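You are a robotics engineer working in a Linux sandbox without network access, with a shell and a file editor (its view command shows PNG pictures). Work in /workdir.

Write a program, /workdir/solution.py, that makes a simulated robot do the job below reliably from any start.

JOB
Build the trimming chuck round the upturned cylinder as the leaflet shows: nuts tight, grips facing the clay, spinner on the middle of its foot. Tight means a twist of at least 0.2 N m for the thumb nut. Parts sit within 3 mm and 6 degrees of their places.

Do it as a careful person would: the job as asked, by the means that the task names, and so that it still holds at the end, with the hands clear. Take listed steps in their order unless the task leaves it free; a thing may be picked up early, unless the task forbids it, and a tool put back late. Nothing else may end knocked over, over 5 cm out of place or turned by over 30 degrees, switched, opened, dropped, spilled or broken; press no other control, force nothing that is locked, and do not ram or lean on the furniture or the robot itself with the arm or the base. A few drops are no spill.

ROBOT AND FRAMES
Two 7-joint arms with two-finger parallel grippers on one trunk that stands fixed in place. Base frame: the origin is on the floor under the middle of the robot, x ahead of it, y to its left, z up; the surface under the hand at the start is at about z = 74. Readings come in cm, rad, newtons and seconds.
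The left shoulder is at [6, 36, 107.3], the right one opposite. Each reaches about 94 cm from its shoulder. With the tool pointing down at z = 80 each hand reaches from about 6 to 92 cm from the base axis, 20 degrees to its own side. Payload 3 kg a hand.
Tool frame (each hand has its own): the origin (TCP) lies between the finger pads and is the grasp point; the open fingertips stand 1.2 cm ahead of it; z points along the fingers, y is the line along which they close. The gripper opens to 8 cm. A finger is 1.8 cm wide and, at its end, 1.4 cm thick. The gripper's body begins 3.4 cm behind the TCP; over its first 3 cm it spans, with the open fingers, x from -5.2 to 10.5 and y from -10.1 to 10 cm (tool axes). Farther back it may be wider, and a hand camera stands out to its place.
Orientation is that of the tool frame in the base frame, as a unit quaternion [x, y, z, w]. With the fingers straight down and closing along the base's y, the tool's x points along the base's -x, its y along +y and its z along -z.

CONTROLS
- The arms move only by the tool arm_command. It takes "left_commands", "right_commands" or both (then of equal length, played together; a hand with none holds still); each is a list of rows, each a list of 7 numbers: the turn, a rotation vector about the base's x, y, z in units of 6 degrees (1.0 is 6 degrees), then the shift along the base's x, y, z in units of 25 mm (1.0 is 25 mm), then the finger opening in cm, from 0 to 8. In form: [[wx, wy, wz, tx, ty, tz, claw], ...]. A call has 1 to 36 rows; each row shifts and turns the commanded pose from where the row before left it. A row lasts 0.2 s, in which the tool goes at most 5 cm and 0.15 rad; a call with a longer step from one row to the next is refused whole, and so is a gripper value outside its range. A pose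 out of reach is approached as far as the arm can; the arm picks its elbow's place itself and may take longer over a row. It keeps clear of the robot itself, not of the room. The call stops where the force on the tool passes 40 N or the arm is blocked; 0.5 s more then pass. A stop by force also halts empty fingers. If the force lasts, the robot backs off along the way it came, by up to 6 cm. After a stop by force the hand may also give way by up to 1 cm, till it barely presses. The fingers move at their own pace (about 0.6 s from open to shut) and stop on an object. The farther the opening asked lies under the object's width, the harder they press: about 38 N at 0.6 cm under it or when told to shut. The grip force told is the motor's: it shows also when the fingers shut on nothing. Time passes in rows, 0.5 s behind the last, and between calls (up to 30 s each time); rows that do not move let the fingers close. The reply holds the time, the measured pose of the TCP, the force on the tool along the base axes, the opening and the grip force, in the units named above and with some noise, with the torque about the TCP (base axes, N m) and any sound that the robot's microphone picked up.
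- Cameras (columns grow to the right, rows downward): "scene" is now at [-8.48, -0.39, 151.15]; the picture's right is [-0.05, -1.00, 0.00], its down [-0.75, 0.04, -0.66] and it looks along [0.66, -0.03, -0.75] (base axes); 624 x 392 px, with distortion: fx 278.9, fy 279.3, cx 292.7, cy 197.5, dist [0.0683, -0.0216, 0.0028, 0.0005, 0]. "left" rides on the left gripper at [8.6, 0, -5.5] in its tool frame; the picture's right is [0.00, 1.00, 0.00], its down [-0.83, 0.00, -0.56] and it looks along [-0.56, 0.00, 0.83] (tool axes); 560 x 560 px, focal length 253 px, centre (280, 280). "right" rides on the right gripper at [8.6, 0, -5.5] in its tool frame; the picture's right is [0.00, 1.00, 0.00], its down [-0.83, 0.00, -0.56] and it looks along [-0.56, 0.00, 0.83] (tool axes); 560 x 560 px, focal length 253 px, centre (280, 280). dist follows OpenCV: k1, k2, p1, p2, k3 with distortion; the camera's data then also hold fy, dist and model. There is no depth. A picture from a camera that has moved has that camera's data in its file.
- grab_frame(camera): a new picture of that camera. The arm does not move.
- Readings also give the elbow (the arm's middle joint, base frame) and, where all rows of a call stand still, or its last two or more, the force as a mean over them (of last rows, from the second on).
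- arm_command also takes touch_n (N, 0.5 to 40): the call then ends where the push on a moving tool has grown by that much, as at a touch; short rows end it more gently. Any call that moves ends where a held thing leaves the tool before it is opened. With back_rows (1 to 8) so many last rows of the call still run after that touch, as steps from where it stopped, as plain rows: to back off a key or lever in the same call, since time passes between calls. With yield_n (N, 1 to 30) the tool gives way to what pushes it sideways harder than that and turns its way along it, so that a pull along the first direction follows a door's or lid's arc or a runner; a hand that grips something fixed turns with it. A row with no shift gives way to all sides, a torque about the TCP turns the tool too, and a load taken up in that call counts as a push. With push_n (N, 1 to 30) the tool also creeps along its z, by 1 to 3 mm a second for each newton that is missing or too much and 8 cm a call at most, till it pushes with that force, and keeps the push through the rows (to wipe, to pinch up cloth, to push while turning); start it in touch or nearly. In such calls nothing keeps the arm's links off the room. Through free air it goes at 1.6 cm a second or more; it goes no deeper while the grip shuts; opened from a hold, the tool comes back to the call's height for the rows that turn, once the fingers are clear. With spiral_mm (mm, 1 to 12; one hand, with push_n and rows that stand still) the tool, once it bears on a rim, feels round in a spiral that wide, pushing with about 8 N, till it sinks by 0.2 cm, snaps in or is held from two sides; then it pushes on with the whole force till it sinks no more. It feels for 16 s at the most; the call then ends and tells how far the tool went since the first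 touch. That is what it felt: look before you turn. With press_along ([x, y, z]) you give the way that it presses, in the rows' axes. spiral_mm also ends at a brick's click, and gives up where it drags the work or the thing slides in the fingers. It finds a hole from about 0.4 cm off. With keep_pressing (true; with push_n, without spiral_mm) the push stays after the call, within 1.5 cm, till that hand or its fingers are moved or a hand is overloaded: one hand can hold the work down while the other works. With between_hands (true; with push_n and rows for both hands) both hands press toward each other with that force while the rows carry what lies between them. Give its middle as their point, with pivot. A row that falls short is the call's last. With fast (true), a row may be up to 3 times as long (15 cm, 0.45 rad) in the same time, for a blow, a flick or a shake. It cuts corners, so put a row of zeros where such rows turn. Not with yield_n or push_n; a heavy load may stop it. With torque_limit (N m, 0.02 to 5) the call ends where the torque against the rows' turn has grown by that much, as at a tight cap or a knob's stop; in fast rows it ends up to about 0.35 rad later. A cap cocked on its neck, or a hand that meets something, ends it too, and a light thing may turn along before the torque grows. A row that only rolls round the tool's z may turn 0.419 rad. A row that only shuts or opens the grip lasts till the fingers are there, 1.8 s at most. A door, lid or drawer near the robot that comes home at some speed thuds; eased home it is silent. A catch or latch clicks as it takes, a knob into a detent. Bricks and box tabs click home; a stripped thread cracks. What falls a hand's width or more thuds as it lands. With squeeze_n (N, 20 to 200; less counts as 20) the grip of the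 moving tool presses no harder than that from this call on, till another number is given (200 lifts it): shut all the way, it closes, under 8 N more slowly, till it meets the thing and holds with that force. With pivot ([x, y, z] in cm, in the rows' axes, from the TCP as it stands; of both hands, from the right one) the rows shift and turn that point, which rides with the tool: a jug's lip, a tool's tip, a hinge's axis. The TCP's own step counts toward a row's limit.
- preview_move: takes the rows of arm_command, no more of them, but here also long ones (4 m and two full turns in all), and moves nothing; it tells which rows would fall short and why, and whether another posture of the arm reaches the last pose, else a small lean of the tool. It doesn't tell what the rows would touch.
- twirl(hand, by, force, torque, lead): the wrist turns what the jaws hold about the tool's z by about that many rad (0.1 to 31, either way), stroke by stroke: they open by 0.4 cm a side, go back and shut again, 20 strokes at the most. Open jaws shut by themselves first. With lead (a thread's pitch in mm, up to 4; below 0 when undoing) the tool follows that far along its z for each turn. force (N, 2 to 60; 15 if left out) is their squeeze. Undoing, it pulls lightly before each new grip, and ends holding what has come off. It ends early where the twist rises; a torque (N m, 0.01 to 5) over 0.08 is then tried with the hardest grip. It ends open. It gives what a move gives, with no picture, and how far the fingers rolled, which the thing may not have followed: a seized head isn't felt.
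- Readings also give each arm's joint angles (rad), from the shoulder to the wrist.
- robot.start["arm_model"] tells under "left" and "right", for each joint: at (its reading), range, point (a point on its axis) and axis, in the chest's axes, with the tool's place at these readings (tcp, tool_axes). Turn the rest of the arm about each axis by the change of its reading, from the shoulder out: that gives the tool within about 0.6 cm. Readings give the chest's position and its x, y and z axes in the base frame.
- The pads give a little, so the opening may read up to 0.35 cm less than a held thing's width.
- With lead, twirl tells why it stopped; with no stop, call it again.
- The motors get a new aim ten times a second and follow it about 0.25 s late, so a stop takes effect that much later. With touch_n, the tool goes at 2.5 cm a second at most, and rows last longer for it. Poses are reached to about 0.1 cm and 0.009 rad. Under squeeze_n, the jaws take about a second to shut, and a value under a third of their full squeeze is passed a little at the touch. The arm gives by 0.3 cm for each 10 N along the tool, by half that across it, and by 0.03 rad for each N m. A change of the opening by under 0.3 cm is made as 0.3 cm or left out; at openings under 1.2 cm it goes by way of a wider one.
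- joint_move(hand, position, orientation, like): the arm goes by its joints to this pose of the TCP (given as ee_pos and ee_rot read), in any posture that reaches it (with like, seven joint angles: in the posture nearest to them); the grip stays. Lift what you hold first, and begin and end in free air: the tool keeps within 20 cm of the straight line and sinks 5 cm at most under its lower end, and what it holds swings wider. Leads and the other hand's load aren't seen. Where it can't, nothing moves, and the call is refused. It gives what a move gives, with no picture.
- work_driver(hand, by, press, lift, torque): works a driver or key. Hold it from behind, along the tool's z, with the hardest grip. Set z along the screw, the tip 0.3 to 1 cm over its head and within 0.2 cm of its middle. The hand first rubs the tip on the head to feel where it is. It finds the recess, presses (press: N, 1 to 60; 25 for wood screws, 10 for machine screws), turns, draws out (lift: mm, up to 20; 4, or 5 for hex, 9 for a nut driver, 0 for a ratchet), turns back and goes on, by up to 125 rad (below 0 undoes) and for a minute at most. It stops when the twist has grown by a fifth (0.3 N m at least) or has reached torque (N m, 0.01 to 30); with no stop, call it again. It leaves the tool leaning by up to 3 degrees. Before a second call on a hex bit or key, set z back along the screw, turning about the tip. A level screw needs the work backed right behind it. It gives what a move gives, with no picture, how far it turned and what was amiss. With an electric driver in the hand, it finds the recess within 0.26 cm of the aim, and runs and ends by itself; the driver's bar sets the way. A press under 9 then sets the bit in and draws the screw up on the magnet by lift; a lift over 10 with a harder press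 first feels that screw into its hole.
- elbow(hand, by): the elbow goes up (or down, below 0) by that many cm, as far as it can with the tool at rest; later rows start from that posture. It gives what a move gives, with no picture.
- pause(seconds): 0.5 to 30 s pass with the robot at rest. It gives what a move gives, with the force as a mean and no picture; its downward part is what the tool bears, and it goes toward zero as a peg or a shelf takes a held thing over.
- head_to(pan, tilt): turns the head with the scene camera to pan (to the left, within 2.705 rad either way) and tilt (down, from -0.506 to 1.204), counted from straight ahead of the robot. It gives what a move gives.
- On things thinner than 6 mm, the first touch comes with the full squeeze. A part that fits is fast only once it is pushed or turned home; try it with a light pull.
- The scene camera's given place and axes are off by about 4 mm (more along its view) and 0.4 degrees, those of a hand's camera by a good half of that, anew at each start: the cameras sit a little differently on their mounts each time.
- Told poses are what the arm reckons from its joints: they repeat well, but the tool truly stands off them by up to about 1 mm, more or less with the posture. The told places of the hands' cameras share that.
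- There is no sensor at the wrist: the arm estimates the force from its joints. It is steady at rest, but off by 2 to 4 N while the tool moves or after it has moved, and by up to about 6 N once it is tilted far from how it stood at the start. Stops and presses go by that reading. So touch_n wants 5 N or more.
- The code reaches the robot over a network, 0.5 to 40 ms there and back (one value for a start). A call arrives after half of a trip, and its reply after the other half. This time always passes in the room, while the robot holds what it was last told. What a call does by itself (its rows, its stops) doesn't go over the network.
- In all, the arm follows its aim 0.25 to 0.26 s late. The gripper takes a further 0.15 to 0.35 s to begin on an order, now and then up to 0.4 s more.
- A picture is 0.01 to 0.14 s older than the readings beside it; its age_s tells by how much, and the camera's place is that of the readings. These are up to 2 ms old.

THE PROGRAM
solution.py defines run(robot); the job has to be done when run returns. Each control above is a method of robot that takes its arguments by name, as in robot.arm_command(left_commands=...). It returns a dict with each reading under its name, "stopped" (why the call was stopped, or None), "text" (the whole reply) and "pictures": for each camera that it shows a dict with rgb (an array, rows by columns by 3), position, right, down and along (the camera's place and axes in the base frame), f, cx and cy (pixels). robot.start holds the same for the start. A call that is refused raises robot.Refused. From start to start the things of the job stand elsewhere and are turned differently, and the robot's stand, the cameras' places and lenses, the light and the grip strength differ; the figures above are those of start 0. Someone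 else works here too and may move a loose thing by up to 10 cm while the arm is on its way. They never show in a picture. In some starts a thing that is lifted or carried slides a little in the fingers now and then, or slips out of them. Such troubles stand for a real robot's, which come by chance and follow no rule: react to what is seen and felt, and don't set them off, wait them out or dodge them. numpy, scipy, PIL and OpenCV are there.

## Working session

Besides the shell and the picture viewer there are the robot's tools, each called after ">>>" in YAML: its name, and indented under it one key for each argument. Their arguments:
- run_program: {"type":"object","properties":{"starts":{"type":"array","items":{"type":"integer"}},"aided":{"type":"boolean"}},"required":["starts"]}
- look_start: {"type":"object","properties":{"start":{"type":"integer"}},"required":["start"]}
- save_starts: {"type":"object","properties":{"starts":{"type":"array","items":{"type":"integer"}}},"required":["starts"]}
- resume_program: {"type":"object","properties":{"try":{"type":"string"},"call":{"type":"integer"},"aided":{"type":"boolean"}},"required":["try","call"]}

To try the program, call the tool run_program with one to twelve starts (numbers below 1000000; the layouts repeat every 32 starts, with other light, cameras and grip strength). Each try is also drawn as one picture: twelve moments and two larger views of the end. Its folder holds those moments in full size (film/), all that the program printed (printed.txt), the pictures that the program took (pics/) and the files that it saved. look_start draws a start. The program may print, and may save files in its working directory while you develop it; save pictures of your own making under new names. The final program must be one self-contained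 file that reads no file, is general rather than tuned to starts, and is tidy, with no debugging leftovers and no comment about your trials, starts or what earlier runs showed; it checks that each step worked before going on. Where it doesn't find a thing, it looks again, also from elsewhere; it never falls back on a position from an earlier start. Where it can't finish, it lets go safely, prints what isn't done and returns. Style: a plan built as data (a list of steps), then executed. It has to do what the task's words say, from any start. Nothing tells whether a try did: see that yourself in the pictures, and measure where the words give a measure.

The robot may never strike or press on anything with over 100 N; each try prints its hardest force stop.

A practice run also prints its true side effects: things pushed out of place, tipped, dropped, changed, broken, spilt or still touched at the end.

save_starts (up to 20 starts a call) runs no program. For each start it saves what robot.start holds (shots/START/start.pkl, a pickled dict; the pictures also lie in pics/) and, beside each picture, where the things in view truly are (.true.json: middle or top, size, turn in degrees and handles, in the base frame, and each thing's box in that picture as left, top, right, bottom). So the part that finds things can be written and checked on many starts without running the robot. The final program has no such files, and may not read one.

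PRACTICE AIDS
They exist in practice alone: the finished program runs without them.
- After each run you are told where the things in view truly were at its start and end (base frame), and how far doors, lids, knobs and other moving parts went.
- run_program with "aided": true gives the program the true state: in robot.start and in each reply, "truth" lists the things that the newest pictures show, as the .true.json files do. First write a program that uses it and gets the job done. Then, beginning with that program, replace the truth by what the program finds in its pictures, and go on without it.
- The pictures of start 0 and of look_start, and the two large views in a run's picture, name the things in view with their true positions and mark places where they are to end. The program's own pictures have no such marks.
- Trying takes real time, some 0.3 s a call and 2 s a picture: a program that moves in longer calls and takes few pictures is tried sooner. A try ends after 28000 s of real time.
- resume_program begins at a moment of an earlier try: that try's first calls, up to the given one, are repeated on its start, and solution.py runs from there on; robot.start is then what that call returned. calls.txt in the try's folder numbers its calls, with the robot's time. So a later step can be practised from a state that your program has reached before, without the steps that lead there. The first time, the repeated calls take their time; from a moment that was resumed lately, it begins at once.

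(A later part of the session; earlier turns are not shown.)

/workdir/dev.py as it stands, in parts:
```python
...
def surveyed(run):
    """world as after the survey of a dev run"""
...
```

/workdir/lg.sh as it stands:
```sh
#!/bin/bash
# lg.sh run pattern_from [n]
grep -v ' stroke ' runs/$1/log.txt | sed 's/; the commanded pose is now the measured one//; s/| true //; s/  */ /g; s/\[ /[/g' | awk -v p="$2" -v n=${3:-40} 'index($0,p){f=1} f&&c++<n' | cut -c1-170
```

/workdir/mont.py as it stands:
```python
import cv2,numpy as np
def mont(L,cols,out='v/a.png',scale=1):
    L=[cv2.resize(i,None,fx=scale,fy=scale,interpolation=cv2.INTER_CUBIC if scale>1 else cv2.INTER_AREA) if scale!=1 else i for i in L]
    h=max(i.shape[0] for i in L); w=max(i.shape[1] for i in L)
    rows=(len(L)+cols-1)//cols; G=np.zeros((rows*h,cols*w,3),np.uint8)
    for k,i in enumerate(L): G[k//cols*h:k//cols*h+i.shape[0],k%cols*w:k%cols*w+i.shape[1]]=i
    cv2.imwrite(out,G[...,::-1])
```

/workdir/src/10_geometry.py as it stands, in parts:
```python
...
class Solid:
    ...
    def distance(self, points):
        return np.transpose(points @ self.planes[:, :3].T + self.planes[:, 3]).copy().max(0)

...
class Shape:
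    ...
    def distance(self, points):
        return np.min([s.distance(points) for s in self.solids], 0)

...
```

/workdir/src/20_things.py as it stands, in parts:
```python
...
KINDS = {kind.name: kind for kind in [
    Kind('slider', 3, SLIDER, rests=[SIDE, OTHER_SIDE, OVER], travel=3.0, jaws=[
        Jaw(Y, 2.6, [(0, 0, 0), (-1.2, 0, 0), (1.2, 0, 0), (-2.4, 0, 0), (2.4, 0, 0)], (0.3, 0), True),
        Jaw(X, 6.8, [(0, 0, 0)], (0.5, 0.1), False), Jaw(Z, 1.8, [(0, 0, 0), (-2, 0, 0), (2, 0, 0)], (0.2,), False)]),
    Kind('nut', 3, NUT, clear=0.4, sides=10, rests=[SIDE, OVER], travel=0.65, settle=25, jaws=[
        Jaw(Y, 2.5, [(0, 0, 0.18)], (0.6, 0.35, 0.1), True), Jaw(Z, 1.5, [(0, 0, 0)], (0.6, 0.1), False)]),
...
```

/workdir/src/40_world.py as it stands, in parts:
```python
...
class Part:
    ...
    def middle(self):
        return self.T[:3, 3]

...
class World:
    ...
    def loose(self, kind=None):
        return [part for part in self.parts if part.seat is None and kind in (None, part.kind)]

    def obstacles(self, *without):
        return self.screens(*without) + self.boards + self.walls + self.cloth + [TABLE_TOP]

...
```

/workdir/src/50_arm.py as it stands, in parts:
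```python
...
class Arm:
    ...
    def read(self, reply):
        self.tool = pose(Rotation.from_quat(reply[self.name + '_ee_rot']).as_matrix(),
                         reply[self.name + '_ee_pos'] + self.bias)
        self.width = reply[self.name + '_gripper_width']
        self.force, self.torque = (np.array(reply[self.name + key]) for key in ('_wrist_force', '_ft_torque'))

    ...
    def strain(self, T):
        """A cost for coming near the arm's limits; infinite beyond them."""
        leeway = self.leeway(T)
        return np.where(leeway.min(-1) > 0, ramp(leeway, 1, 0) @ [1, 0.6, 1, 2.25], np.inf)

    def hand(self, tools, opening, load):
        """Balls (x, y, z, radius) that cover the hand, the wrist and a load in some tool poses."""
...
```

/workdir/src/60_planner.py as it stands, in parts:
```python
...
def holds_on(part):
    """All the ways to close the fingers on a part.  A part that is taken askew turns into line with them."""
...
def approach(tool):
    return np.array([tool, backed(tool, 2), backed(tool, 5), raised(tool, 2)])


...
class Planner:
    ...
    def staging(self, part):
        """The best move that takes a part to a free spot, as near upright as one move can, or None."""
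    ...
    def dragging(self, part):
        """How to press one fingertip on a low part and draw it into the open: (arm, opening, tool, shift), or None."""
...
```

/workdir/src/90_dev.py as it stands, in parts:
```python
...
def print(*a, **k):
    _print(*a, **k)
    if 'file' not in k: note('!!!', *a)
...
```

>>> run_program:
  starts: [20,21,22,23,24,25,26,27,28,29,30,31]

```text
start 20: the program ran to its end; ended at 1440 s after 787 calls; force stops 0; side effects: none; picture: runs/025_start20/film.png
truly, at the start (base frame, cm): chuck plate middle [72.3, 9.6, 76.6], turned -87.0 degrees; chuck slider middle [81.7, 50.7, 74.9], turned 77.0 degrees; chuck rod middle [81.0, 41.0, 77.9], turned -90.0 degrees; rubber grip middle [58.6, -10.1, 75.9], turned -119.0 degrees; chuck slider middle [71.0, 34.5, 75.8], turned 0.0 degrees; chuck rod middle [81.0, 34.5, 77.9], turned -90.0 degrees; rubber grip middle [53.5, -17.0, 75.0], turned 155.0 degrees; chuck slider middle [61.7, 36.8, 75.8], turned 129.0 degrees; chuck rod middle [81.0, 28.0, 77.9], turned -90.0 degrees; rubber grip middle [66.0, -6.0, 75.6], turned 149.0 degrees; rim cushion middle [73.4, -12.7, 75.4], turned -88.0 degrees; leather-hard cylinder middle [65.5, -35.4, 78.2], turned 87.0 degrees; trimming spinner middle [70.1, -22.3, 75.6], turned -88.0 degrees; thumb nut middle [46.2, 36.8, 74.7], turned 11.0 degrees; thumb nut middle [55.6, 14.3, 74.7], turned 140.0 degrees; thumb nut middle [76.8, 39.1, 75.6], turned 34.0 degrees
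truly, at the end (base frame, cm): chuck plate middle [72.3, 9.6, 76.6], turned -88.0 degrees; chuck slider middle [68.9, 3.1, 77.1], turned -118.0 degrees; chuck rod middle [69.5, 14.1, 79.2], turned -58.0 degrees; rubber grip middle [77.0, 9.8, 81.8], turned 2.0 degrees; chuck slider middle [79.7, 9.9, 77.1], turned 2.0 degrees; rubber grip middle [69.9, 13.6, 81.8], turned 122.0 degrees; chuck slider middle [68.4, 15.8, 77.1], turned 123.0 degrees; chuck rod middle [69.9, 4.9, 79.2], turned -118.0 degrees; rubber grip middle [70.2, 5.5, 81.8], turned -118.0 degrees; rim cushion middle [72.3, 9.5, 76.7], turned -170.0 degrees; leather-hard cylinder middle [72.4, 9.7, 81.4], turned 94.0 degrees; trimming spinner middle [72.3, 9.6, 86.4], turned -69.0 degrees; thumb nut middle [67.3, 17.6, 78.7], turned 10.0 degrees; thumb nut middle [81.7, 10.0, 78.7], turned -147.0 degrees; thumb nut middle [67.9, 1.3, 78.7], turned -123.0 degrees; trimming board middle [69.5, -17.4, 74.4], turned -88.0 degrees
mount a cushion: the cushion is not where it was
t 1440 calls 787 pics 114 real 2400 cpu 88 elbow -40.3

start 21: the program ran to its end; ended at 1548 s after 847 calls; force stops 0; side effects: none; picture: runs/025_start21/film.png
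truly, at the start (base frame, cm): chuck plate middle [66.7, 2.2, 76.6], turned -87.0 degrees; chuck slider middle [62.9, 39.2, 75.8], turned 0.0 degrees; chuck rod middle [76.0, 36.0, 77.9], turned -90.0 degrees; rubber grip middle [50.3, -19.2, 75.5], turned -108.0 degrees; chuck slider middle [66.0, 29.5, 75.8], turned 0.0 degrees; chuck rod middle [76.0, 29.5, 77.9], turned -90.0 degrees; rubber grip middle [59.6, -36.2, 75.0], turned -21.0 degrees; chuck slider middle [49.1, 8.8, 74.9], turned -108.0 degrees; chuck rod middle [76.0, 23.0, 77.9], turned -90.0 degrees; rubber grip middle [77.7, -14.2, 75.9], turned -47.0 degrees; rim cushion middle [87.4, -26.9, 74.5], turned -104.0 degrees; leather-hard cylinder middle [47.3, -41.0, 78.2], turned 69.0 degrees; trimming spinner middle [65.4, -28.3, 75.6], turned -92.0 degrees; thumb nut middle [46.3, 30.2, 74.7], turned -15.0 degrees; thumb nut middle [66.6, 48.5, 74.7], turned 5.0 degrees; thumb nut middle [55.3, 33.9, 75.6], turned -35.0 degrees
truly, at the end (base frame, cm): chuck plate middle [66.6, 2.4, 76.6], turned -87.0 degrees; chuck slider middle [63.2, -4.3, 77.1], turned -117.0 degrees; chuck rod middle [71.9, 2.7, 79.2], turned -87.0 degrees; rubber grip middle [64.0, 6.2, 81.8], turned 123.0 degrees; chuck slider middle [73.9, 2.8, 77.1], turned 3.0 degrees; chuck rod middle [64.2, -2.5, 79.2], turned -117.0 degrees; chuck slider middle [62.5, 8.5, 77.1], turned 123.0 degrees; chuck rod middle [63.7, 6.8, 79.2], turned -147.0 degrees; rubber grip middle [64.5, -1.9, 81.8], turned -117.0 degrees; rim cushion middle [66.6, 2.4, 76.7], turned -88.0 degrees; leather-hard cylinder middle [66.6, 2.4, 81.4], turned 75.0 degrees; trimming spinner middle [66.6, 2.5, 86.4], turned -89.0 degrees; thumb nut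 middle [61.4, 10.2, 78.7], turned -21.0 degrees; thumb nut middle [62.3, -6.0, 78.7], turned -45.0 degrees; thumb nut middle [76.0, 2.9, 78.7], turned 73.0 degrees; trimming board middle [65.1, -23.2, 74.4], turned -92.0 degrees
mount a nut: the left arm did not get there: stopped in row 12 (left hand): the held thing left the tool; the commanded pose is now the measured one
mount a grip: the fingers met something by the grip
t 1548 calls 847 pics 126 real 2563 cpu 102 elbow -54.8

start 22: the program ran to its end; ended at 1523 s after 826 calls; force stops 0; side effects: none; picture: runs/025_start22/film.png
truly, at the start (base frame, cm): chuck plate middle [71.1, 9.2, 76.6], turned -94.0 degrees; chuck slider middle [90.6, 35.0, 74.9], turned -106.0 degrees; chuck rod middle [80.6, 40.2, 77.9], turned -93.0 degrees; rubber grip middle [84.1, -24.4, 75.9], turned -90.0 degrees; chuck slider middle [70.3, 34.2, 75.8], turned -3.0 degrees; chuck rod middle [80.3, 33.7, 77.9], turned -93.0 degrees; rubber grip middle [77.6, -27.3, 75.9], turned -84.0 degrees; chuck slider middle [69.9, 40.9, 75.8], turned 172.0 degrees; chuck rod middle [80.0, 27.2, 77.9], turned -93.0 degrees; rubber grip middle [58.6, -22.6, 75.9], turned 137.0 degrees; rim cushion middle [56.5, -33.5, 74.5], turned 170.0 degrees; leather-hard cylinder middle [63.0, -13.1, 79.1], turned -153.0 degrees; trimming spinner middle [71.5, -23.5, 75.6], turned -90.0 degrees; thumb nut middle [62.8, 46.5, 75.2], turned 175.0 degrees; thumb nut middle [77.0, 43.3, 75.6], turned 93.0 degrees; thumb nut middle [50.2, 50.0, 74.7], turned 139.0 degrees
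truly, at the end (base frame, cm): chuck plate middle [71.1, 9.2, 76.6], turned -94.0 degrees; chuck slider middle [66.9, 3.1, 77.1], turned -125.0 degrees; chuck rod middle [76.4, 8.8, 79.2], turned -95.0 degrees; rubber grip middle [68.5, 5.3, 81.8], turned -124.0 degrees; chuck slider middle [78.4, 8.7, 77.1], turned -5.0 degrees; chuck rod middle [68.8, 14.0, 79.2], turned -64.0 degrees; rubber grip middle [69.1, 13.4, 81.8], turned 116.0 degrees; chuck slider middle [67.9, 15.8, 77.1], turned 116.0 degrees; rubber grip middle [75.7, 8.9, 81.8], turned -5.0 degrees; rim cushion middle [71.2, 9.2, 76.7], turned 148.0 degrees; leather-hard cylinder middle [71.0, 9.2, 81.4], turned -160.0 degrees; trimming spinner middle [71.0, 9.1, 86.4], turned -128.0 degrees; thumb nut middle [65.8, 1.4, 78.7], turned -89.0 degrees; thumb nut middle [67.0, 17.7, 78.7], turned 43.0 degrees; thumb nut middle [80.5, 8.5, 78.7], turned 102.0 degrees; trimming board middle [71.0, -18.5, 74.4], turned -90.0 degrees
mount a slider: the slider is not where it was
t 1523 calls 826 pics 123 real 2518 cpu 100 elbow -48.22

start 23: the program ran to its end; ended at 1403 s after 757 calls; force stops 0; side effects: none; picture: runs/025_start23/film.png
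truly, at the start (base frame, cm): chuck plate middle [70.5, 3.7, 76.6], turned -88.0 degrees; chuck slider middle [78.8, 41.6, 75.3], turned -178.0 degrees; chuck rod middle [81.0, 36.0, 77.9], turned -90.0 degrees; rubber grip middle [54.1, 7.7, 75.0], turned 166.0 degrees; chuck slider middle [71.0, 29.5, 75.8], turned 0.0 degrees; chuck rod middle [81.0, 29.5, 77.9], turned -90.0 degrees; rubber grip middle [52.2, -19.3, 75.0], turned -20.0 degrees; chuck slider middle [49.3, 31.1, 74.9], turned -122.0 degrees; chuck rod middle [81.0, 23.0, 77.9], turned -90.0 degrees; rubber grip middle [83.1, -32.8, 75.9], turned 87.0 degrees; rim cushion middle [63.5, -40.4, 74.5], turned -100.0 degrees; leather-hard cylinder middle [69.3, -14.5, 79.1], turned 31.0 degrees; trimming spinner middle [71.5, -28.5, 75.6], turned -90.0 degrees; thumb nut middle [93.2, 34.0, 74.7], turned 168.0 degrees; thumb nut middle [75.0, 34.1, 75.6], turned 66.0 degrees; thumb nut middle [70.7, 18.1, 75.2], turned 83.0 degrees
truly, at the end (base frame, cm): chuck plate middle [70.5, 3.6, 76.6], turned -88.0 degrees; chuck slider middle [67.0, -2.9, 77.1], turned -118.0 degrees; chuck rod middle [75.9, 3.8, 79.2], turned -88.0 degrees; rubber grip middle [68.1, 7.6, 81.8], turned 122.0 degrees; chuck slider middle [77.9, 3.9, 77.1], turned 2.0 degrees; chuck rod middle [68.0, -1.2, 79.2], turned -118.0 degrees; rubber grip middle [75.2, 3.7, 81.8], turned 2.0 degrees; chuck slider middle [66.6, 9.8, 77.1], turned 122.0 degrees; chuck rod middle [67.7, 8.1, 79.2], turned -58.0 degrees; rubber grip middle [68.3, -0.6, 81.8], turned -118.0 degrees; rim cushion middle [70.5, 3.7, 76.7], turned -101.0 degrees; leather-hard cylinder middle [70.6, 3.6, 81.4], turned 38.0 degrees; trimming spinner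 middle [70.6, 3.6, 86.4], turned -92.0 degrees; thumb nut middle [66.1, -4.7, 78.7], turned -129.0 degrees; thumb nut middle [65.5, 11.6, 78.7], turned 112.0 degrees; trimming board middle [71.0, -23.5, 74.4], turned -90.0 degrees
mount a nut: the nut is not where it was
mount a spinner: the right arm did not get there: stopped in row 5 (right hand): the held thing left the tool; the commanded pose is now the measured one
t 1403 calls 757 pics 116 real 2309 cpu 76 elbow -43.8

start 24: the program ran to its end; ended at 1325 s after 688 calls; force stops 1, the hardest at 40 N; side effects: none; picture: runs/025_start24/film.png
truly, at the start (base frame, cm): chuck plate middle [65.0, 2.0, 76.6], turned -85.0 degrees; chuck slider middle [86.5, 33.6, 74.9], turned 65.0 degrees; chuck rod middle [76.0, 36.0, 77.9], turned -90.0 degrees; rubber grip middle [74.9, -33.2, 75.9], turned -115.0 degrees; chuck slider middle [66.0, 29.5, 75.8], turned 0.0 degrees; chuck rod middle [76.0, 29.5, 77.9], turned -90.0 degrees; rubber grip middle [44.2, -19.2, 75.0], turned -40.0 degrees; chuck slider middle [50.3, 33.0, 75.5], turned 3.0 degrees; chuck rod middle [76.0, 23.0, 77.9], turned -90.0 degrees; rubber grip middle [55.7, -22.2, 75.9], turned 142.0 degrees; rim cushion middle [66.9, -41.7, 74.5], turned 120.0 degrees; leather-hard cylinder middle [85.3, -31.2, 78.2], turned 135.0 degrees; trimming spinner middle [66.5, -28.5, 75.6], turned -90.0 degrees; thumb nut middle [59.6, 28.9, 75.6], turned 141.0 degrees; thumb nut middle [68.9, 18.0, 75.0], turned -41.0 degrees; thumb nut middle [74.9, 18.3, 75.3], turned 180.0 degrees
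truly, at the end (base frame, cm): chuck plate middle [64.9, 2.0, 76.6], turned -85.0 degrees; chuck slider middle [61.8, -4.7, 77.1], turned -115.0 degrees; chuck rod middle [70.4, 2.5, 79.2], turned -85.0 degrees; rubber grip middle [62.9, -2.3, 81.8], turned -116.0 degrees; chuck slider middle [72.3, 2.6, 77.1], turned 5.0 degrees; chuck rod middle [62.6, -2.9, 79.2], turned -26.0 degrees; chuck slider middle [60.6, 8.1, 77.1], turned 125.0 degrees; chuck rod middle [61.8, 6.5, 79.2], turned -145.0 degrees; rubber grip middle [62.2, 5.9, 81.8], turned 125.0 degrees; rim cushion middle [64.9, 2.1, 76.7], turned 125.0 degrees; leather-hard cylinder middle [64.9, 2.0, 81.4], turned 125.0 degrees; trimming spinner middle [64.9, 1.9, 86.4], turned -114.0 degrees; thumb nut middle [74.3, 2.8, 78.7], turned 41.0 degrees; thumb nut middle [59.5, 9.7, 78.7], turned 16.0 degrees; thumb nut middle [60.9, -6.5, 78.7], turned 137.0 degrees; trimming board middle [66.0, -23.5, 74.4], turned -90.0 degrees
mount a nut: the nut is not where it was
t 1325 calls 688 pics 112 real 2199 cpu 79 elbow -45.6

start 25: the program ran to its end; ended at 1364 s after 714 calls; force stops 0; side effects: none; picture: runs/025_start25/film.png
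truly, at the start (base frame, cm): chuck plate middle [63.9, 7.4, 76.6], turned -93.0 degrees; chuck slider middle [77.0, 47.4, 75.4], turned -127.0 degrees; chuck rod middle [76.0, 41.0, 77.9], turned -90.0 degrees; rubber grip middle [40.4, -29.9, 75.0], turned -100.0 degrees; chuck slider middle [66.0, 34.5, 75.8], turned 0.0 degrees; chuck rod middle [76.0, 34.5, 77.9], turned -90.0 degrees; rubber grip middle [74.2, -24.5, 75.9], turned 65.0 degrees; chuck slider middle [45.7, 31.9, 74.9], turned 83.0 degrees; chuck rod middle [76.0, 28.0, 77.9], turned -90.0 degrees; rubber grip middle [63.4, -34.5, 75.0], turned 109.0 degrees; rim cushion middle [57.2, -20.9, 75.4], turned 15.0 degrees; leather-hard cylinder middle [90.0, -19.0, 78.2], turned 97.0 degrees; trimming spinner middle [66.5, -23.5, 75.6], turned -90.0 degrees; thumb nut middle [69.0, 50.4, 74.7], turned 23.0 degrees; thumb nut middle [70.6, 24.9, 75.6], turned -131.0 degrees; thumb nut middle [61.4, 28.0, 75.6], turned 38.0 degrees
truly, at the end (base frame, cm): chuck plate middle [63.8, 7.4, 76.6], turned -93.0 degrees; chuck slider middle [59.9, 1.2, 77.1], turned -123.0 degrees; chuck rod middle [69.3, 7.2, 79.2], turned -92.0 degrees; rubber grip middle [61.3, 3.5, 81.8], turned -123.0 degrees; chuck slider middle [71.3, 7.1, 77.1], turned -3.0 degrees; chuck rod middle [61.4, 12.2, 79.2], turned -62.0 degrees; rubber grip middle [68.6, 7.2, 81.8], turned -2.0 degrees; chuck slider middle [60.4, 14.0, 77.1], turned 118.0 degrees; chuck rod middle [61.0, 2.9, 79.2], turned -123.0 degrees; rubber grip middle [61.7, 11.6, 81.8], turned 118.0 degrees; rim cushion middle [63.9, 7.4, 76.7], turned 11.0 degrees; leather-hard cylinder middle [64.0, 7.4, 81.4], turned 96.0 degrees; trimming spinner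 middle [63.9, 7.3, 86.4], turned -93.0 degrees; thumb nut middle [59.5, 15.8, 78.7], turned -37.0 degrees; thumb nut middle [58.8, -0.5, 78.7], turned -133.0 degrees; thumb nut middle [73.2, 7.0, 78.7], turned 24.0 degrees
mount a slider: the slider is not where it was
mount a rod: the left arm did not get there: stopped in row 4 (left hand): the held thing left the tool; the commanded pose is now the measured one
t 1364 calls 714 pics 117 real 2280 cpu 102 elbow -44.81

start 26: the program ran to its end; ended at 1366 s after 729 calls; force stops 0; side effects: none; picture: runs/025_start26/film.png
truly, at the start (base frame, cm): chuck plate middle [68.4, 0.9, 76.6], turned -90.0 degrees; chuck slider middle [44.1, 31.0, 74.9], turned 29.0 degrees; chuck rod middle [81.0, 36.0, 77.9], turned -90.0 degrees; rubber grip middle [65.6, -17.9, 75.9], turned 27.0 degrees; chuck slider middle [71.0, 29.5, 75.8], turned 0.0 degrees; chuck rod middle [81.0, 29.5, 77.9], turned -90.0 degrees; rubber grip middle [60.8, -23.6, 75.9], turned 118.0 degrees; chuck slider middle [93.9, 33.7, 74.9], turned 119.0 degrees; chuck rod middle [81.0, 23.0, 77.9], turned -90.0 degrees; rubber grip middle [82.9, -30.6, 75.9], turned 174.0 degrees; rim cushion middle [80.0, -22.2, 75.4], turned -169.0 degrees; leather-hard cylinder middle [69.7, -41.2, 76.7], turned 176.0 degrees; trimming spinner middle [71.5, -28.5, 75.6], turned -90.0 degrees; thumb nut middle [54.6, 22.2, 74.7], turned 12.0 degrees; thumb nut middle [73.7, 46.4, 74.7], turned -178.0 degrees; thumb nut middle [59.4, 29.7, 75.6], turned -19.0 degrees
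truly, at the end (base frame, cm): chuck plate middle [68.4, 0.9, 76.6], turned -90.0 degrees; chuck slider middle [64.8, 7.3, 77.1], turned 120.0 degrees; chuck rod middle [73.9, 0.9, 79.2], turned -90.0 degrees; rubber grip middle [66.1, 5.0, 81.8], turned 120.0 degrees; chuck slider middle [75.9, 0.9, 77.1], turned 0.0 degrees; chuck rod middle [65.7, -3.7, 79.2], turned -120.0 degrees; rubber grip middle [73.2, 0.9, 81.8], turned 0.0 degrees; chuck slider middle [64.7, -5.4, 77.1], turned -120.0 degrees; chuck rod middle [65.8, 5.6, 79.2], turned -60.0 degrees; rubber grip middle [66.1, -3.1, 81.8], turned -120.0 degrees; rim cushion middle [68.5, 1.0, 76.7], turned -170.0 degrees; leather-hard cylinder middle [68.4, 0.9, 81.4], turned -179.0 degrees; trimming spinner middle [68.5, 1.0, 86.4], turned -92.0 degrees; thumb nut middle [63.7, 9.1, 78.7], turned -29.0 degrees; thumb nut middle [63.7, -7.2, 78.7], turned 163.0 degrees; thumb nut middle [77.8, 0.9, 78.7], turned -78.0 degrees
mount a nut: the left arm did not get there: stopped in row 5 (left hand): the held thing left the tool; the commanded pose is now the measured one
mount a nut: the left arm did not get there: stopped in row 6 (left hand): the held thing left the tool; the commanded pose is now the measured one
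t 1366 calls 729 pics 118 real 2219 cpu 72 elbow -56.5

start 27: the program ran to its end; ended at 879 s after 448 calls; force stops 0; side effects: none; picture: runs/025_start27/film.png
truly, at the start (base frame, cm): chuck plate middle [71.0, 13.3, 76.6], turned -98.0 degrees; chuck slider middle [57.1, 39.7, 75.7], turned -36.0 degrees; chuck rod middle [81.0, 46.0, 77.9], turned -90.0 degrees; rubber grip middle [56.0, -6.9, 75.4], turned 52.0 degrees; chuck slider middle [71.0, 39.5, 75.8], turned 0.0 degrees; chuck rod middle [81.0, 39.5, 77.9], turned -90.0 degrees; rubber grip middle [73.5, -31.9, 75.0], turned 89.0 degrees; chuck slider middle [45.3, 48.6, 74.9], turned 111.0 degrees; chuck rod middle [81.0, 33.0, 77.9], turned -90.0 degrees; rubber grip middle [56.3, -17.1, 75.6], turned -4.0 degrees; rim cushion middle [77.0, -6.0, 75.4], turned -154.0 degrees; leather-hard cylinder middle [90.8, -20.4, 76.7], turned 96.0 degrees; trimming spinner middle [71.0, -18.1, 75.6], turned -95.0 degrees; thumb nut middle [70.9, 32.7, 75.6], turned -62.0 degrees; thumb nut middle [92.2, 39.3, 74.7], turned -32.0 degrees; trimming board middle [70.9, -13.1, 74.4], turned -95.0 degrees
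truly, at the end (base frame, cm): chuck plate middle [71.1, 13.4, 76.6], turned -98.0 degrees; chuck slider middle [66.5, 7.5, 77.1], turned -129.0 degrees; chuck rod middle [81.0, 46.0, 77.9], turned -90.0 degrees; rubber grip middle [56.0, -6.9, 75.4], turned 52.0 degrees; chuck slider middle [78.5, 12.3, 77.1], turned -8.0 degrees; chuck rod middle [81.0, 39.5, 77.9], turned -90.0 degrees; rubber grip middle [73.5, -31.9, 75.0], turned 89.0 degrees; chuck slider middle [68.4, 20.3, 77.1], turned 111.0 degrees; chuck rod middle [81.0, 33.0, 77.9], turned -90.0 degrees; rubber grip middle [56.3, -17.1, 75.6], turned -4.0 degrees; rim cushion middle [77.0, -6.0, 75.4], turned -154.0 degrees; leather-hard cylinder middle [90.8, -20.4, 76.7], turned 96.0 degrees; trimming spinner middle [71.0, -18.1, 75.6], turned -95.0 degrees; thumb nut middle [80.4, 12.0, 78.7], turned -12.0 degrees; thumb nut middle [67.7, 22.1, 78.7], turned -73.0 degrees; thumb nut middle [92.2, 39.3, 74.7], turned -32.0 degrees
mount a nut: the way is blocked
mount a nut: the way is blocked
mount a nut: the way is blocked
Stopped: the way is blocked.  Not done: mount a nut, tighten a nut, mount a cushion, mount a rod, mount a rod, mount a rod, mount a cylinder, mount a grip, mount a grip, mount a grip, mount a spinner
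t 879 calls 448 pics 58 real 1537 cpu 70 elbow -36.81

start 28: the program ran to its end; ended at 1344 s after 698 calls; force stops 0; side effects: none; picture: runs/025_start28/film.png
truly, at the start (base frame, cm): chuck plate middle [63.3, 14.2, 76.6], turned -91.0 degrees; chuck slider middle [75.0, 57.6, 74.9], turned 106.0 degrees; chuck rod middle [76.0, 46.0, 77.9], turned -90.0 degrees; rubber grip middle [60.9, -1.1, 75.4], turned -163.0 degrees; chuck slider middle [66.0, 39.5, 75.8], turned 0.0 degrees; chuck rod middle [76.0, 39.5, 77.9], turned -90.0 degrees; rubber grip middle [75.1, -17.7, 75.9], turned -44.0 degrees; chuck slider middle [46.3, 49.8, 74.9], turned 105.0 degrees; chuck rod middle [76.0, 33.0, 77.9], turned -90.0 degrees; rubber grip middle [49.9, -28.7, 75.0], turned 126.0 degrees; rim cushion middle [65.5, -8.1, 75.4], turned -88.0 degrees; leather-hard cylinder middle [56.9, -7.9, 79.1], turned 178.0 degrees; trimming spinner middle [65.8, -18.1, 75.6], turned -88.0 degrees; thumb nut middle [53.1, 34.6, 75.6], turned -48.0 degrees; thumb nut middle [46.3, 38.1, 74.7], turned 110.0 degrees; thumb nut middle [81.7, 48.7, 74.7], turned 26.0 degrees
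truly, at the end (base frame, cm): chuck plate middle [63.3, 14.3, 76.6], turned -92.0 degrees; chuck slider middle [59.5, 8.0, 77.1], turned -122.0 degrees; chuck rod middle [60.7, 19.0, 79.2], turned -62.0 degrees; rubber grip middle [60.9, 10.3, 81.8], turned -122.0 degrees; chuck slider middle [70.7, 14.0, 77.1], turned -1.0 degrees; chuck rod middle [68.7, 14.1, 79.2], turned -91.0 degrees; rubber grip middle [68.0, 14.1, 81.8], turned -1.0 degrees; chuck slider middle [59.8, 20.7, 77.1], turned 118.0 degrees; rubber grip middle [61.1, 18.4, 81.8], turned 118.0 degrees; rim cushion middle [63.3, 14.2, 76.7], turned 18.0 degrees; leather-hard cylinder middle [63.3, 14.3, 81.4], turned 173.0 degrees; trimming spinner middle [63.4, 14.4, 86.4], turned -92.0 degrees; thumb nut middle [58.8, 22.5, 78.7], turned -133.0 degrees; thumb nut middle [72.7, 14.0, 78.7], turned 72.0 degrees; thumb nut middle [58.3, 6.2, 78.7], turned -120.0 degrees; trimming board middle [65.1, -13.1, 74.4], turned -88.0 degrees
mount a rod: the left arm did not get there: stopped in row 6 (left hand): the held thing left the tool; the commanded pose is now the measured one
t 1344 calls 698 pics 115 real 2261 cpu 82 elbow -39.8

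start 29: the program ran to its end; ended at 1496 s after 836 calls; force stops 0; side effects: none; picture: runs/025_start29/film.png
truly, at the start (base frame, cm): chuck plate middle [71.0, -3.7, 76.6], turned -85.0 degrees; chuck slider middle [61.1, 33.0, 75.8], turned -128.0 degrees; chuck rod middle [77.8, 30.6, 77.9], turned -88.0 degrees; rubber grip middle [70.5, -47.6, 75.0], turned 117.0 degrees; chuck slider middle [68.0, 23.8, 75.8], turned 2.0 degrees; chuck rod middle [78.0, 24.2, 77.9], turned -88.0 degrees; rubber grip middle [77.9, -35.9, 75.9], turned 45.0 degrees; chuck slider middle [91.1, 37.2, 74.9], turned 23.0 degrees; chuck rod middle [78.2, 17.7, 77.9], turned -88.0 degrees; rubber grip middle [91.0, -35.5, 75.0], turned 149.0 degrees; rim cushion middle [73.9, -22.7, 75.4], turned 9.0 degrees; leather-hard cylinder middle [82.1, -27.2, 79.1], turned -5.0 degrees; trimming spinner middle [71.5, -33.5, 75.6], turned -90.0 degrees; thumb nut middle [76.8, 39.0, 74.7], turned -45.0 degrees; thumb nut middle [64.9, 43.6, 74.7], turned -169.0 degrees; thumb nut middle [69.8, 38.7, 74.7], turned 54.0 degrees
truly, at the end (base frame, cm): chuck plate middle [70.7, -3.5, 76.6], turned -86.0 degrees; chuck slider middle [78.1, -3.0, 77.1], turned 4.0 degrees; chuck rod middle [76.1, -3.1, 79.2], turned -86.0 degrees; rubber grip middle [75.4, -3.2, 81.8], turned 4.0 degrees; chuck slider middle [66.6, 2.5, 77.1], turned 124.0 degrees; chuck rod middle [68.5, -8.4, 79.2], turned -26.0 degrees; rubber grip middle [68.1, 0.3, 81.8], turned 124.0 degrees; chuck slider middle [67.6, -10.2, 77.1], turned -116.0 degrees; chuck rod middle [67.7, 0.9, 79.2], turned -146.0 degrees; rubber grip middle [68.8, -7.7, 81.8], turned -116.0 degrees; rim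 cushion middle [70.8, -3.5, 76.7], turned 12.0 degrees; leather-hard cylinder middle [70.8, -3.5, 81.4], turned -6.0 degrees; trimming spinner middle [70.8, -3.6, 86.4], turned -88.0 degrees; thumb nut middle [66.6, -12.0, 78.7], turned -95.0 degrees; thumb nut middle [80.1, -2.9, 78.7], turned 59.0 degrees; thumb nut middle [65.5, 4.3, 78.7], turned 110.0 degrees
mount a slider: the slider is not where it was
t 1496 calls 836 pics 126 real 2452 cpu 81 elbow -45.0

start 30: the program ran to its end; ended at 1465 s after 805 calls; force stops 0; side effects: none; picture: runs/025_start30/film.png
truly, at the start (base frame, cm): chuck plate middle [65.3, 9.9, 76.6], turned -91.0 degrees; chuck slider middle [49.8, 39.6, 75.4], turned 163.0 degrees; chuck rod middle [76.0, 41.0, 77.9], turned -90.0 degrees; rubber grip middle [50.4, -21.1, 75.2], turned 89.0 degrees; chuck slider middle [66.0, 34.5, 75.8], turned 0.0 degrees; chuck rod middle [76.0, 34.5, 77.9], turned -90.0 degrees; rubber grip middle [83.0, -17.1, 75.0], turned 161.0 degrees; chuck slider middle [68.8, 44.0, 75.8], turned 144.0 degrees; chuck rod middle [76.0, 28.0, 77.9], turned -90.0 degrees; rubber grip middle [77.1, -10.3, 75.9], turned -166.0 degrees; rim cushion middle [63.8, -13.1, 75.4], turned -175.0 degrees; leather-hard cylinder middle [71.5, -35.6, 78.2], turned -84.0 degrees; trimming spinner middle [66.6, -23.5, 75.6], turned -88.0 degrees; thumb nut middle [47.0, 15.1, 74.7], turned -152.0 degrees; thumb nut middle [40.5, 42.4, 74.7], turned -161.0 degrees; thumb nut middle [50.8, 48.3, 74.7], turned -72.0 degrees
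truly, at the end (base frame, cm): chuck plate middle [65.5, 10.0, 76.6], turned -92.0 degrees; chuck slider middle [61.6, 3.8, 77.1], turned -122.0 degrees; chuck rod middle [63.0, 14.7, 79.2], turned -61.0 degrees; rubber grip middle [63.3, 14.1, 81.8], turned 119.0 degrees; chuck slider middle [72.9, 9.7, 77.1], turned -1.0 degrees; chuck rod middle [62.7, 5.5, 79.2], turned -122.0 degrees; rubber grip middle [63.0, 6.0, 81.8], turned -122.0 degrees; chuck slider middle [62.0, 16.5, 77.1], turned 119.0 degrees; chuck rod middle [70.9, 9.8, 79.2], turned 178.0 degrees; rubber grip middle [70.2, 9.9, 81.8], turned -2.0 degrees; rim cushion middle [65.4, 10.0, 76.7], turned -57.0 degrees; leather-hard cylinder middle [65.4, 10.0, 81.4], turned -73.0 degrees; trimming spinner middle [65.4, 10.0, 86.4], turned -92.0 degrees; thumb nut middle [74.9, 9.7, 78.7], turned 170.0 degrees; thumb nut middle [60.5, 2.0, 78.7], turned 156.0 degrees; thumb nut middle [61.0, 18.3, 78.7], turned -107.0 degrees
mount a nut: the nut is not where it was
mount a nut: the nut is not where it was
mount a nut: the nut is not where it was
mount a nut: the nut is not where it was
mount a nut: the nut is not where it was
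mount a rod: the left arm did not get there: stopped in row 5 (left hand): the held thing left the tool; the commanded pose is now the measured one
mount a rod: the left arm did not get there: stopped in row 5 (left hand): the held thing left the tool; the commanded pose is now the measured one
t 1465 calls 805 pics 128 real 2396 cpu 116 elbow -47.61

start 31: the program ran to its end; ended at 1450 s after 776 calls; force stops 0; side effects: none; picture: runs/025_start31/film.png
truly, at the start (base frame, cm): chuck plate middle [65.5, 8.0, 76.6], turned -90.0 degrees; chuck slider middle [82.3, 51.5, 74.9], turned 161.0 degrees; chuck rod middle [76.0, 41.0, 77.9], turned -90.0 degrees; rubber grip middle [60.5, -33.9, 75.0], turned -108.0 degrees; chuck slider middle [66.0, 34.5, 75.8], turned 0.0 degrees; chuck rod middle [76.0, 34.5, 77.9], turned -90.0 degrees; rubber grip middle [54.9, -6.8, 75.5], turned -70.0 degrees; chuck slider middle [47.5, 33.9, 74.9], turned 14.0 degrees; chuck rod middle [76.0, 28.0, 77.9], turned -90.0 degrees; rubber grip middle [68.4, -29.6, 75.7], turned 126.0 degrees; rim cushion middle [44.6, -13.9, 74.5], turned -78.0 degrees; leather-hard cylinder middle [72.1, -9.5, 79.1], turned -5.0 degrees; trimming spinner middle [66.5, -23.5, 75.6], turned -90.0 degrees; thumb nut middle [84.4, 34.2, 74.7], turned -162.0 degrees; thumb nut middle [46.7, 49.9, 74.7], turned -3.0 degrees; thumb nut middle [75.6, 22.5, 74.7], turned 89.0 degrees
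truly, at the end (base frame, cm): chuck plate middle [65.5, 8.0, 76.6], turned -90.0 degrees; chuck slider middle [61.8, 1.6, 77.1], turned -121.0 degrees; chuck rod middle [62.8, 3.3, 79.2], turned -121.0 degrees; chuck slider middle [73.0, 8.0, 77.1], turned -1.0 degrees; chuck rod middle [62.9, 12.7, 79.2], turned -61.0 degrees; rubber grip middle [63.3, 12.1, 81.8], turned 119.0 degrees; chuck slider middle [61.9, 14.4, 77.1], turned 120.0 degrees; chuck rod middle [71.0, 8.1, 79.2], turned -91.0 degrees; rubber grip middle [63.1, 3.9, 81.8], turned -120.0 degrees; rim cushion middle [65.5, 8.1, 76.7], turned 29.0 degrees; leather-hard cylinder middle [65.5, 8.1, 81.4], turned -3.0 degrees; trimming spinner middle [65.6, 8.1, 86.4], turned -92.0 degrees; thumb nut middle [60.9, 16.2, 78.7], turned -177.0 degrees; thumb nut middle [74.9, 8.0, 78.7], turned -43.0 degrees; thumb nut middle [60.8, -0.1, 78.7], turned 88.0 degrees; trimming board middle [66.0, -18.5, 74.4], turned -90.0 degrees
mount a slider: the slider is not where it was
mount a slider: the slider is not where it was
mount a nut: the nut cannot be taken
mount a nut: the fingers met something by the nut
t 1450 calls 776 pics 121 real 2399 cpu 112 elbow -46.11
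```

```bash
cd /workdir; ls runs/025_start27 runs/025_start27/film | head -40; ./lg.sh 025_start27 '===== mount a nut -120' 40; echo; grep -B8 -A6 '40 N\|force on' runs/025_start24/log.txt | cut -c1-200
```

```text
runs/025_start27:
calls.txt
film
film.png
log.txt
pics
pics.pkl
printed.txt
solution.py

runs/025_start27/film:
00_0s.png
01_25s.png
02_83s.png
03_110s.png
04_160s.png
05_203s.png
06_285s.png
07_356s.png
08_492s.png
09_608s.png
10_799s.png
11_879s.png
[826s c433 p54] ===== mount a nut -120 
[832s c435 p55] follow nut 1.06 0.1 4.32 | at [92.17 39.45 74.74] yaw 22 tilt 0
[832s c435 p55] !!! mount a nut: the way is blocked 
[844s c439 p56] follow nut 1.03 0.06 1.03 | at [92.13 39.5 74.74] yaw 21 tilt 0
[844s c439 p56] !!! mount a nut: the way is blocked 
[856s c443 p57] follow nut 1.03 0.04 1.36 | at [92.17 39.49 74.74] yaw -13 tilt 0
[856s c443 p57] !!! mount a nut: the way is blocked 
[868s c447 p58] follow nut 1.04 0.02 0.88 | at [92.15 39.48 74.74] yaw 23 tilt 0
[868s c447 p58] !!! Stopped: the way is blocked. Not done: mount a nut, tighten a nut, mount a cushion, mount a rod, mount a rod, mount a rod, mount a cylinder, mount a g
[879s c448 p58] !!! t 879 calls 448 pics 58 real 1537 cpu 70 elbow -36.81 

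[722s c335 p52] stroke 0 2.54 [0.47 0.   0.  ] [ 0.9 -3.5  0.9] 
[726s c339 p53] plate 1.26 0.03 0.11 
[726s c339 p53] gauge 0.98 [ 0.   -0.   -0.06] | at [59.54  9.67 78.62] yaw 34 tilt 0
[726s c339 p53] lag 23 
[726s c339 p53] ===== mount a nut -120 
[730s c341 p54] follow nut 0.98 0.34 4.09 | at [75.07 18.37 75.49] yaw 12 tilt 48
[730s c341 p54] move nut left False 10.6 lean 16 False open 6.18 
[733s c343 p55] follow nut 0.9 0.23 0.58 | at [74.96 18.34 75.29] yaw 12 tilt 47
[742s c350 p55] STOP stopped in row 1 (left hand): the force on the tool passed its limit at 40 N (the readings are from after the stop); the commanded pose is now the measured one 
[742s c350 p55] gripped 0.0 [-3.4 -2.8  1.3] 
[742s c350 p55] !!! mount a nut: the nut is not where it was 
[752s c357 p57] follow nut 1.02 0.14 3.37 | at [76.5  17.73 74.85] yaw 16 tilt 1
[752s c357 p57] drag left 8.0 4.0 [ 0.71 -0.71  0.  ] [-4.23 -1.54  0.  ] 
[762s c360 p57] pressed -0.1 [-1.3  0.   1.2] 
[766s c361 p57] dragged [-3.91 -1.58 -0.17] [ 1.3 -0.2  5.4] 
```

View /workdir/runs/025_start27/film.png

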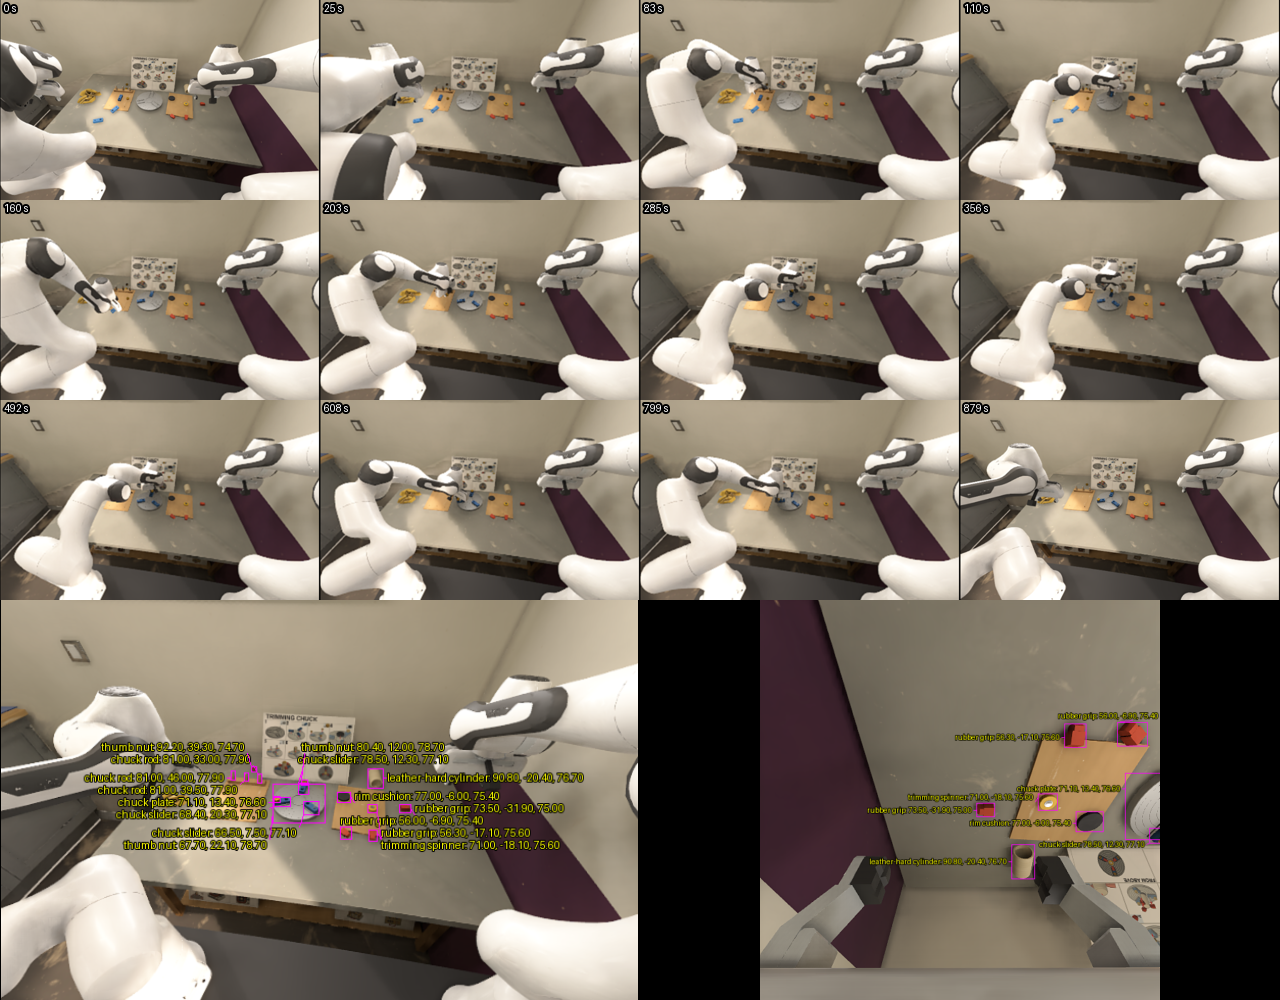

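```bash
cd /workdir && cat > y3.py <<'E'
exec(open('dev.py').read())
from collections import Counter
w,pl,V=surveyed('025_start27')
nut=max(w.loose(KINDS['nut']),key=lambda p:p.middle[0]); print(nut.middle,w.leaflet.corners, [s.corners.min(0) for s in w.walls],[ (s.corners.min(0),s.corners.max(0)) for s in w.cloth][:8])
w.parts=[p for p in w.parts if p.kind.name!='slider']
arm=pl.arms[1]
names={id(s):'furn%d'%i for i,s in enumerate(w.furniture)}
def why(tools,op,solids):
    if not np.isfinite(arm.strain(np.array(tools))).all(): return 'strain'
    balls=arm.hand(tools,op,None); out=[]
    for s in solids:
        g=(s.distance(balls[:,:3])-balls[:,3]).min()
        if g<s.berth[0]: out.append(str(tuple(int(v) for v in s.centre)))
    return '+'.join(out) or 'ok'
h=holds_on(nut); solids=w.obstacles()
print(Counter(why(approach(h.tool[k]),h.opening[k],solids) for k in range(len(h.tool))).most_common(20))
print(pl.staging(nut)); print(pl.dragging(nut))
E
python3 y3.py
```

```text
[92.16 39.36 74.74] [[ 87.12  -7.97  74.02]
 [ 87.1   34.03  74.04]
 [106.52  -7.96  73.98]
 [106.5   34.04  74.  ]
 [ 96.88  -7.98 100.6 ]
 [ 96.86  34.02 100.62]] [array([ 105.81, -300.  ,    0.  ]), array([-100., -300.,    0.])] [(array([70.7, 65.7, 71. ]), array([79.3, 74.3, 79. ])), (array([70.7, 69.7, 71. ]), array([79.3, 78.3, 79. ])), (array([68.7, 69.7, 71. ]), array([75.3, 78.3, 79. ])), (array([60.7, 69.7, 71. ]), array([70.3, 74.3, 79. ])), (array([60.7, 65.7, 71. ]), array([69.3, 74.3, 79. ])), (array([61.7, 61.7, 71. ]), array([70.3, 69.3, 79. ])), (array([66.7, 59.7, 71. ]), array([75.3, 68.3, 79. ])), (array([70.7, 59.7, 71. ]), array([77.3, 69.3, 79. ]))]
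[('strain', 2408), ('(96, 13, 87)', 32), ('(80, 39, 75)+(96, 13, 87)+(80, 39, 77)+(70, 39, 74)+(100, 0, 37)', 24), ('(80, 39, 75)+(96, 13, 87)+(80, 33, 77)+(80, 39, 77)+(80, 46, 77)+(70, 39, 74)+(100, 0, 37)', 24), ('(80, 39, 75)+(96, 13, 87)+(80, 39, 77)', 20), ('(80, 39, 75)+(96, 13, 87)+(80, 33, 77)+(80, 39, 77)+(70, 39, 74)+(100, 0, 37)', 18), ('(80, 39, 75)+(96, 13, 87)+(80, 33, 77)+(80, 46, 77)+(70, 39, 74)+(100, 0, 37)', 12), ('(80, 39, 75)+(80, 33, 77)+(80, 39, 77)+(80, 46, 77)+(70, 39, 74)+(100, 0, 37)', 12), ('(96, 13, 87)+(80, 46, 77)+(85, 38, 75)', 12), ('(96, 13, 87)+(80, 39, 77)+(85, 38, 75)', 12), ('(80, 39, 75)+(96, 13, 87)+(80, 39, 77)+(80, 46, 77)+(70, 39, 74)+(100, 0, 37)', 10), ('(96, 13, 87)+(80, 39, 77)', 8), ('(96, 13, 87)+(80, 33, 77)+(80, 39, 77)+(80, 46, 77)+(85, 38, 75)', 8), ('(80, 39, 75)+(96, 13, 87)+(80, 39, 77)+(70, 39, 74)', 6), ('(80, 39, 75)+(96, 13, 87)+(70, 39, 74)', 6), ('(80, 39, 75)+(96, 13, 87)', 6), ('(80, 39, 75)+(96, 13, 87)+(80, 33, 77)+(80, 46, 77)+(70, 39, 74)', 6), ('(80, 39, 75)+(96, 13, 87)+(80, 33, 77)+(70, 39, 74)+(100, 0, 37)', 6), ('(80, 39, 75)+(96, 13, 87)+(80, 46, 77)+(70, 39, 74)+(100, 0, 37)', 6), ('(80, 39, 75)+(80, 39, 77)+(70, 39, 74)+(100, 0, 37)', 6)]
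None
None
```

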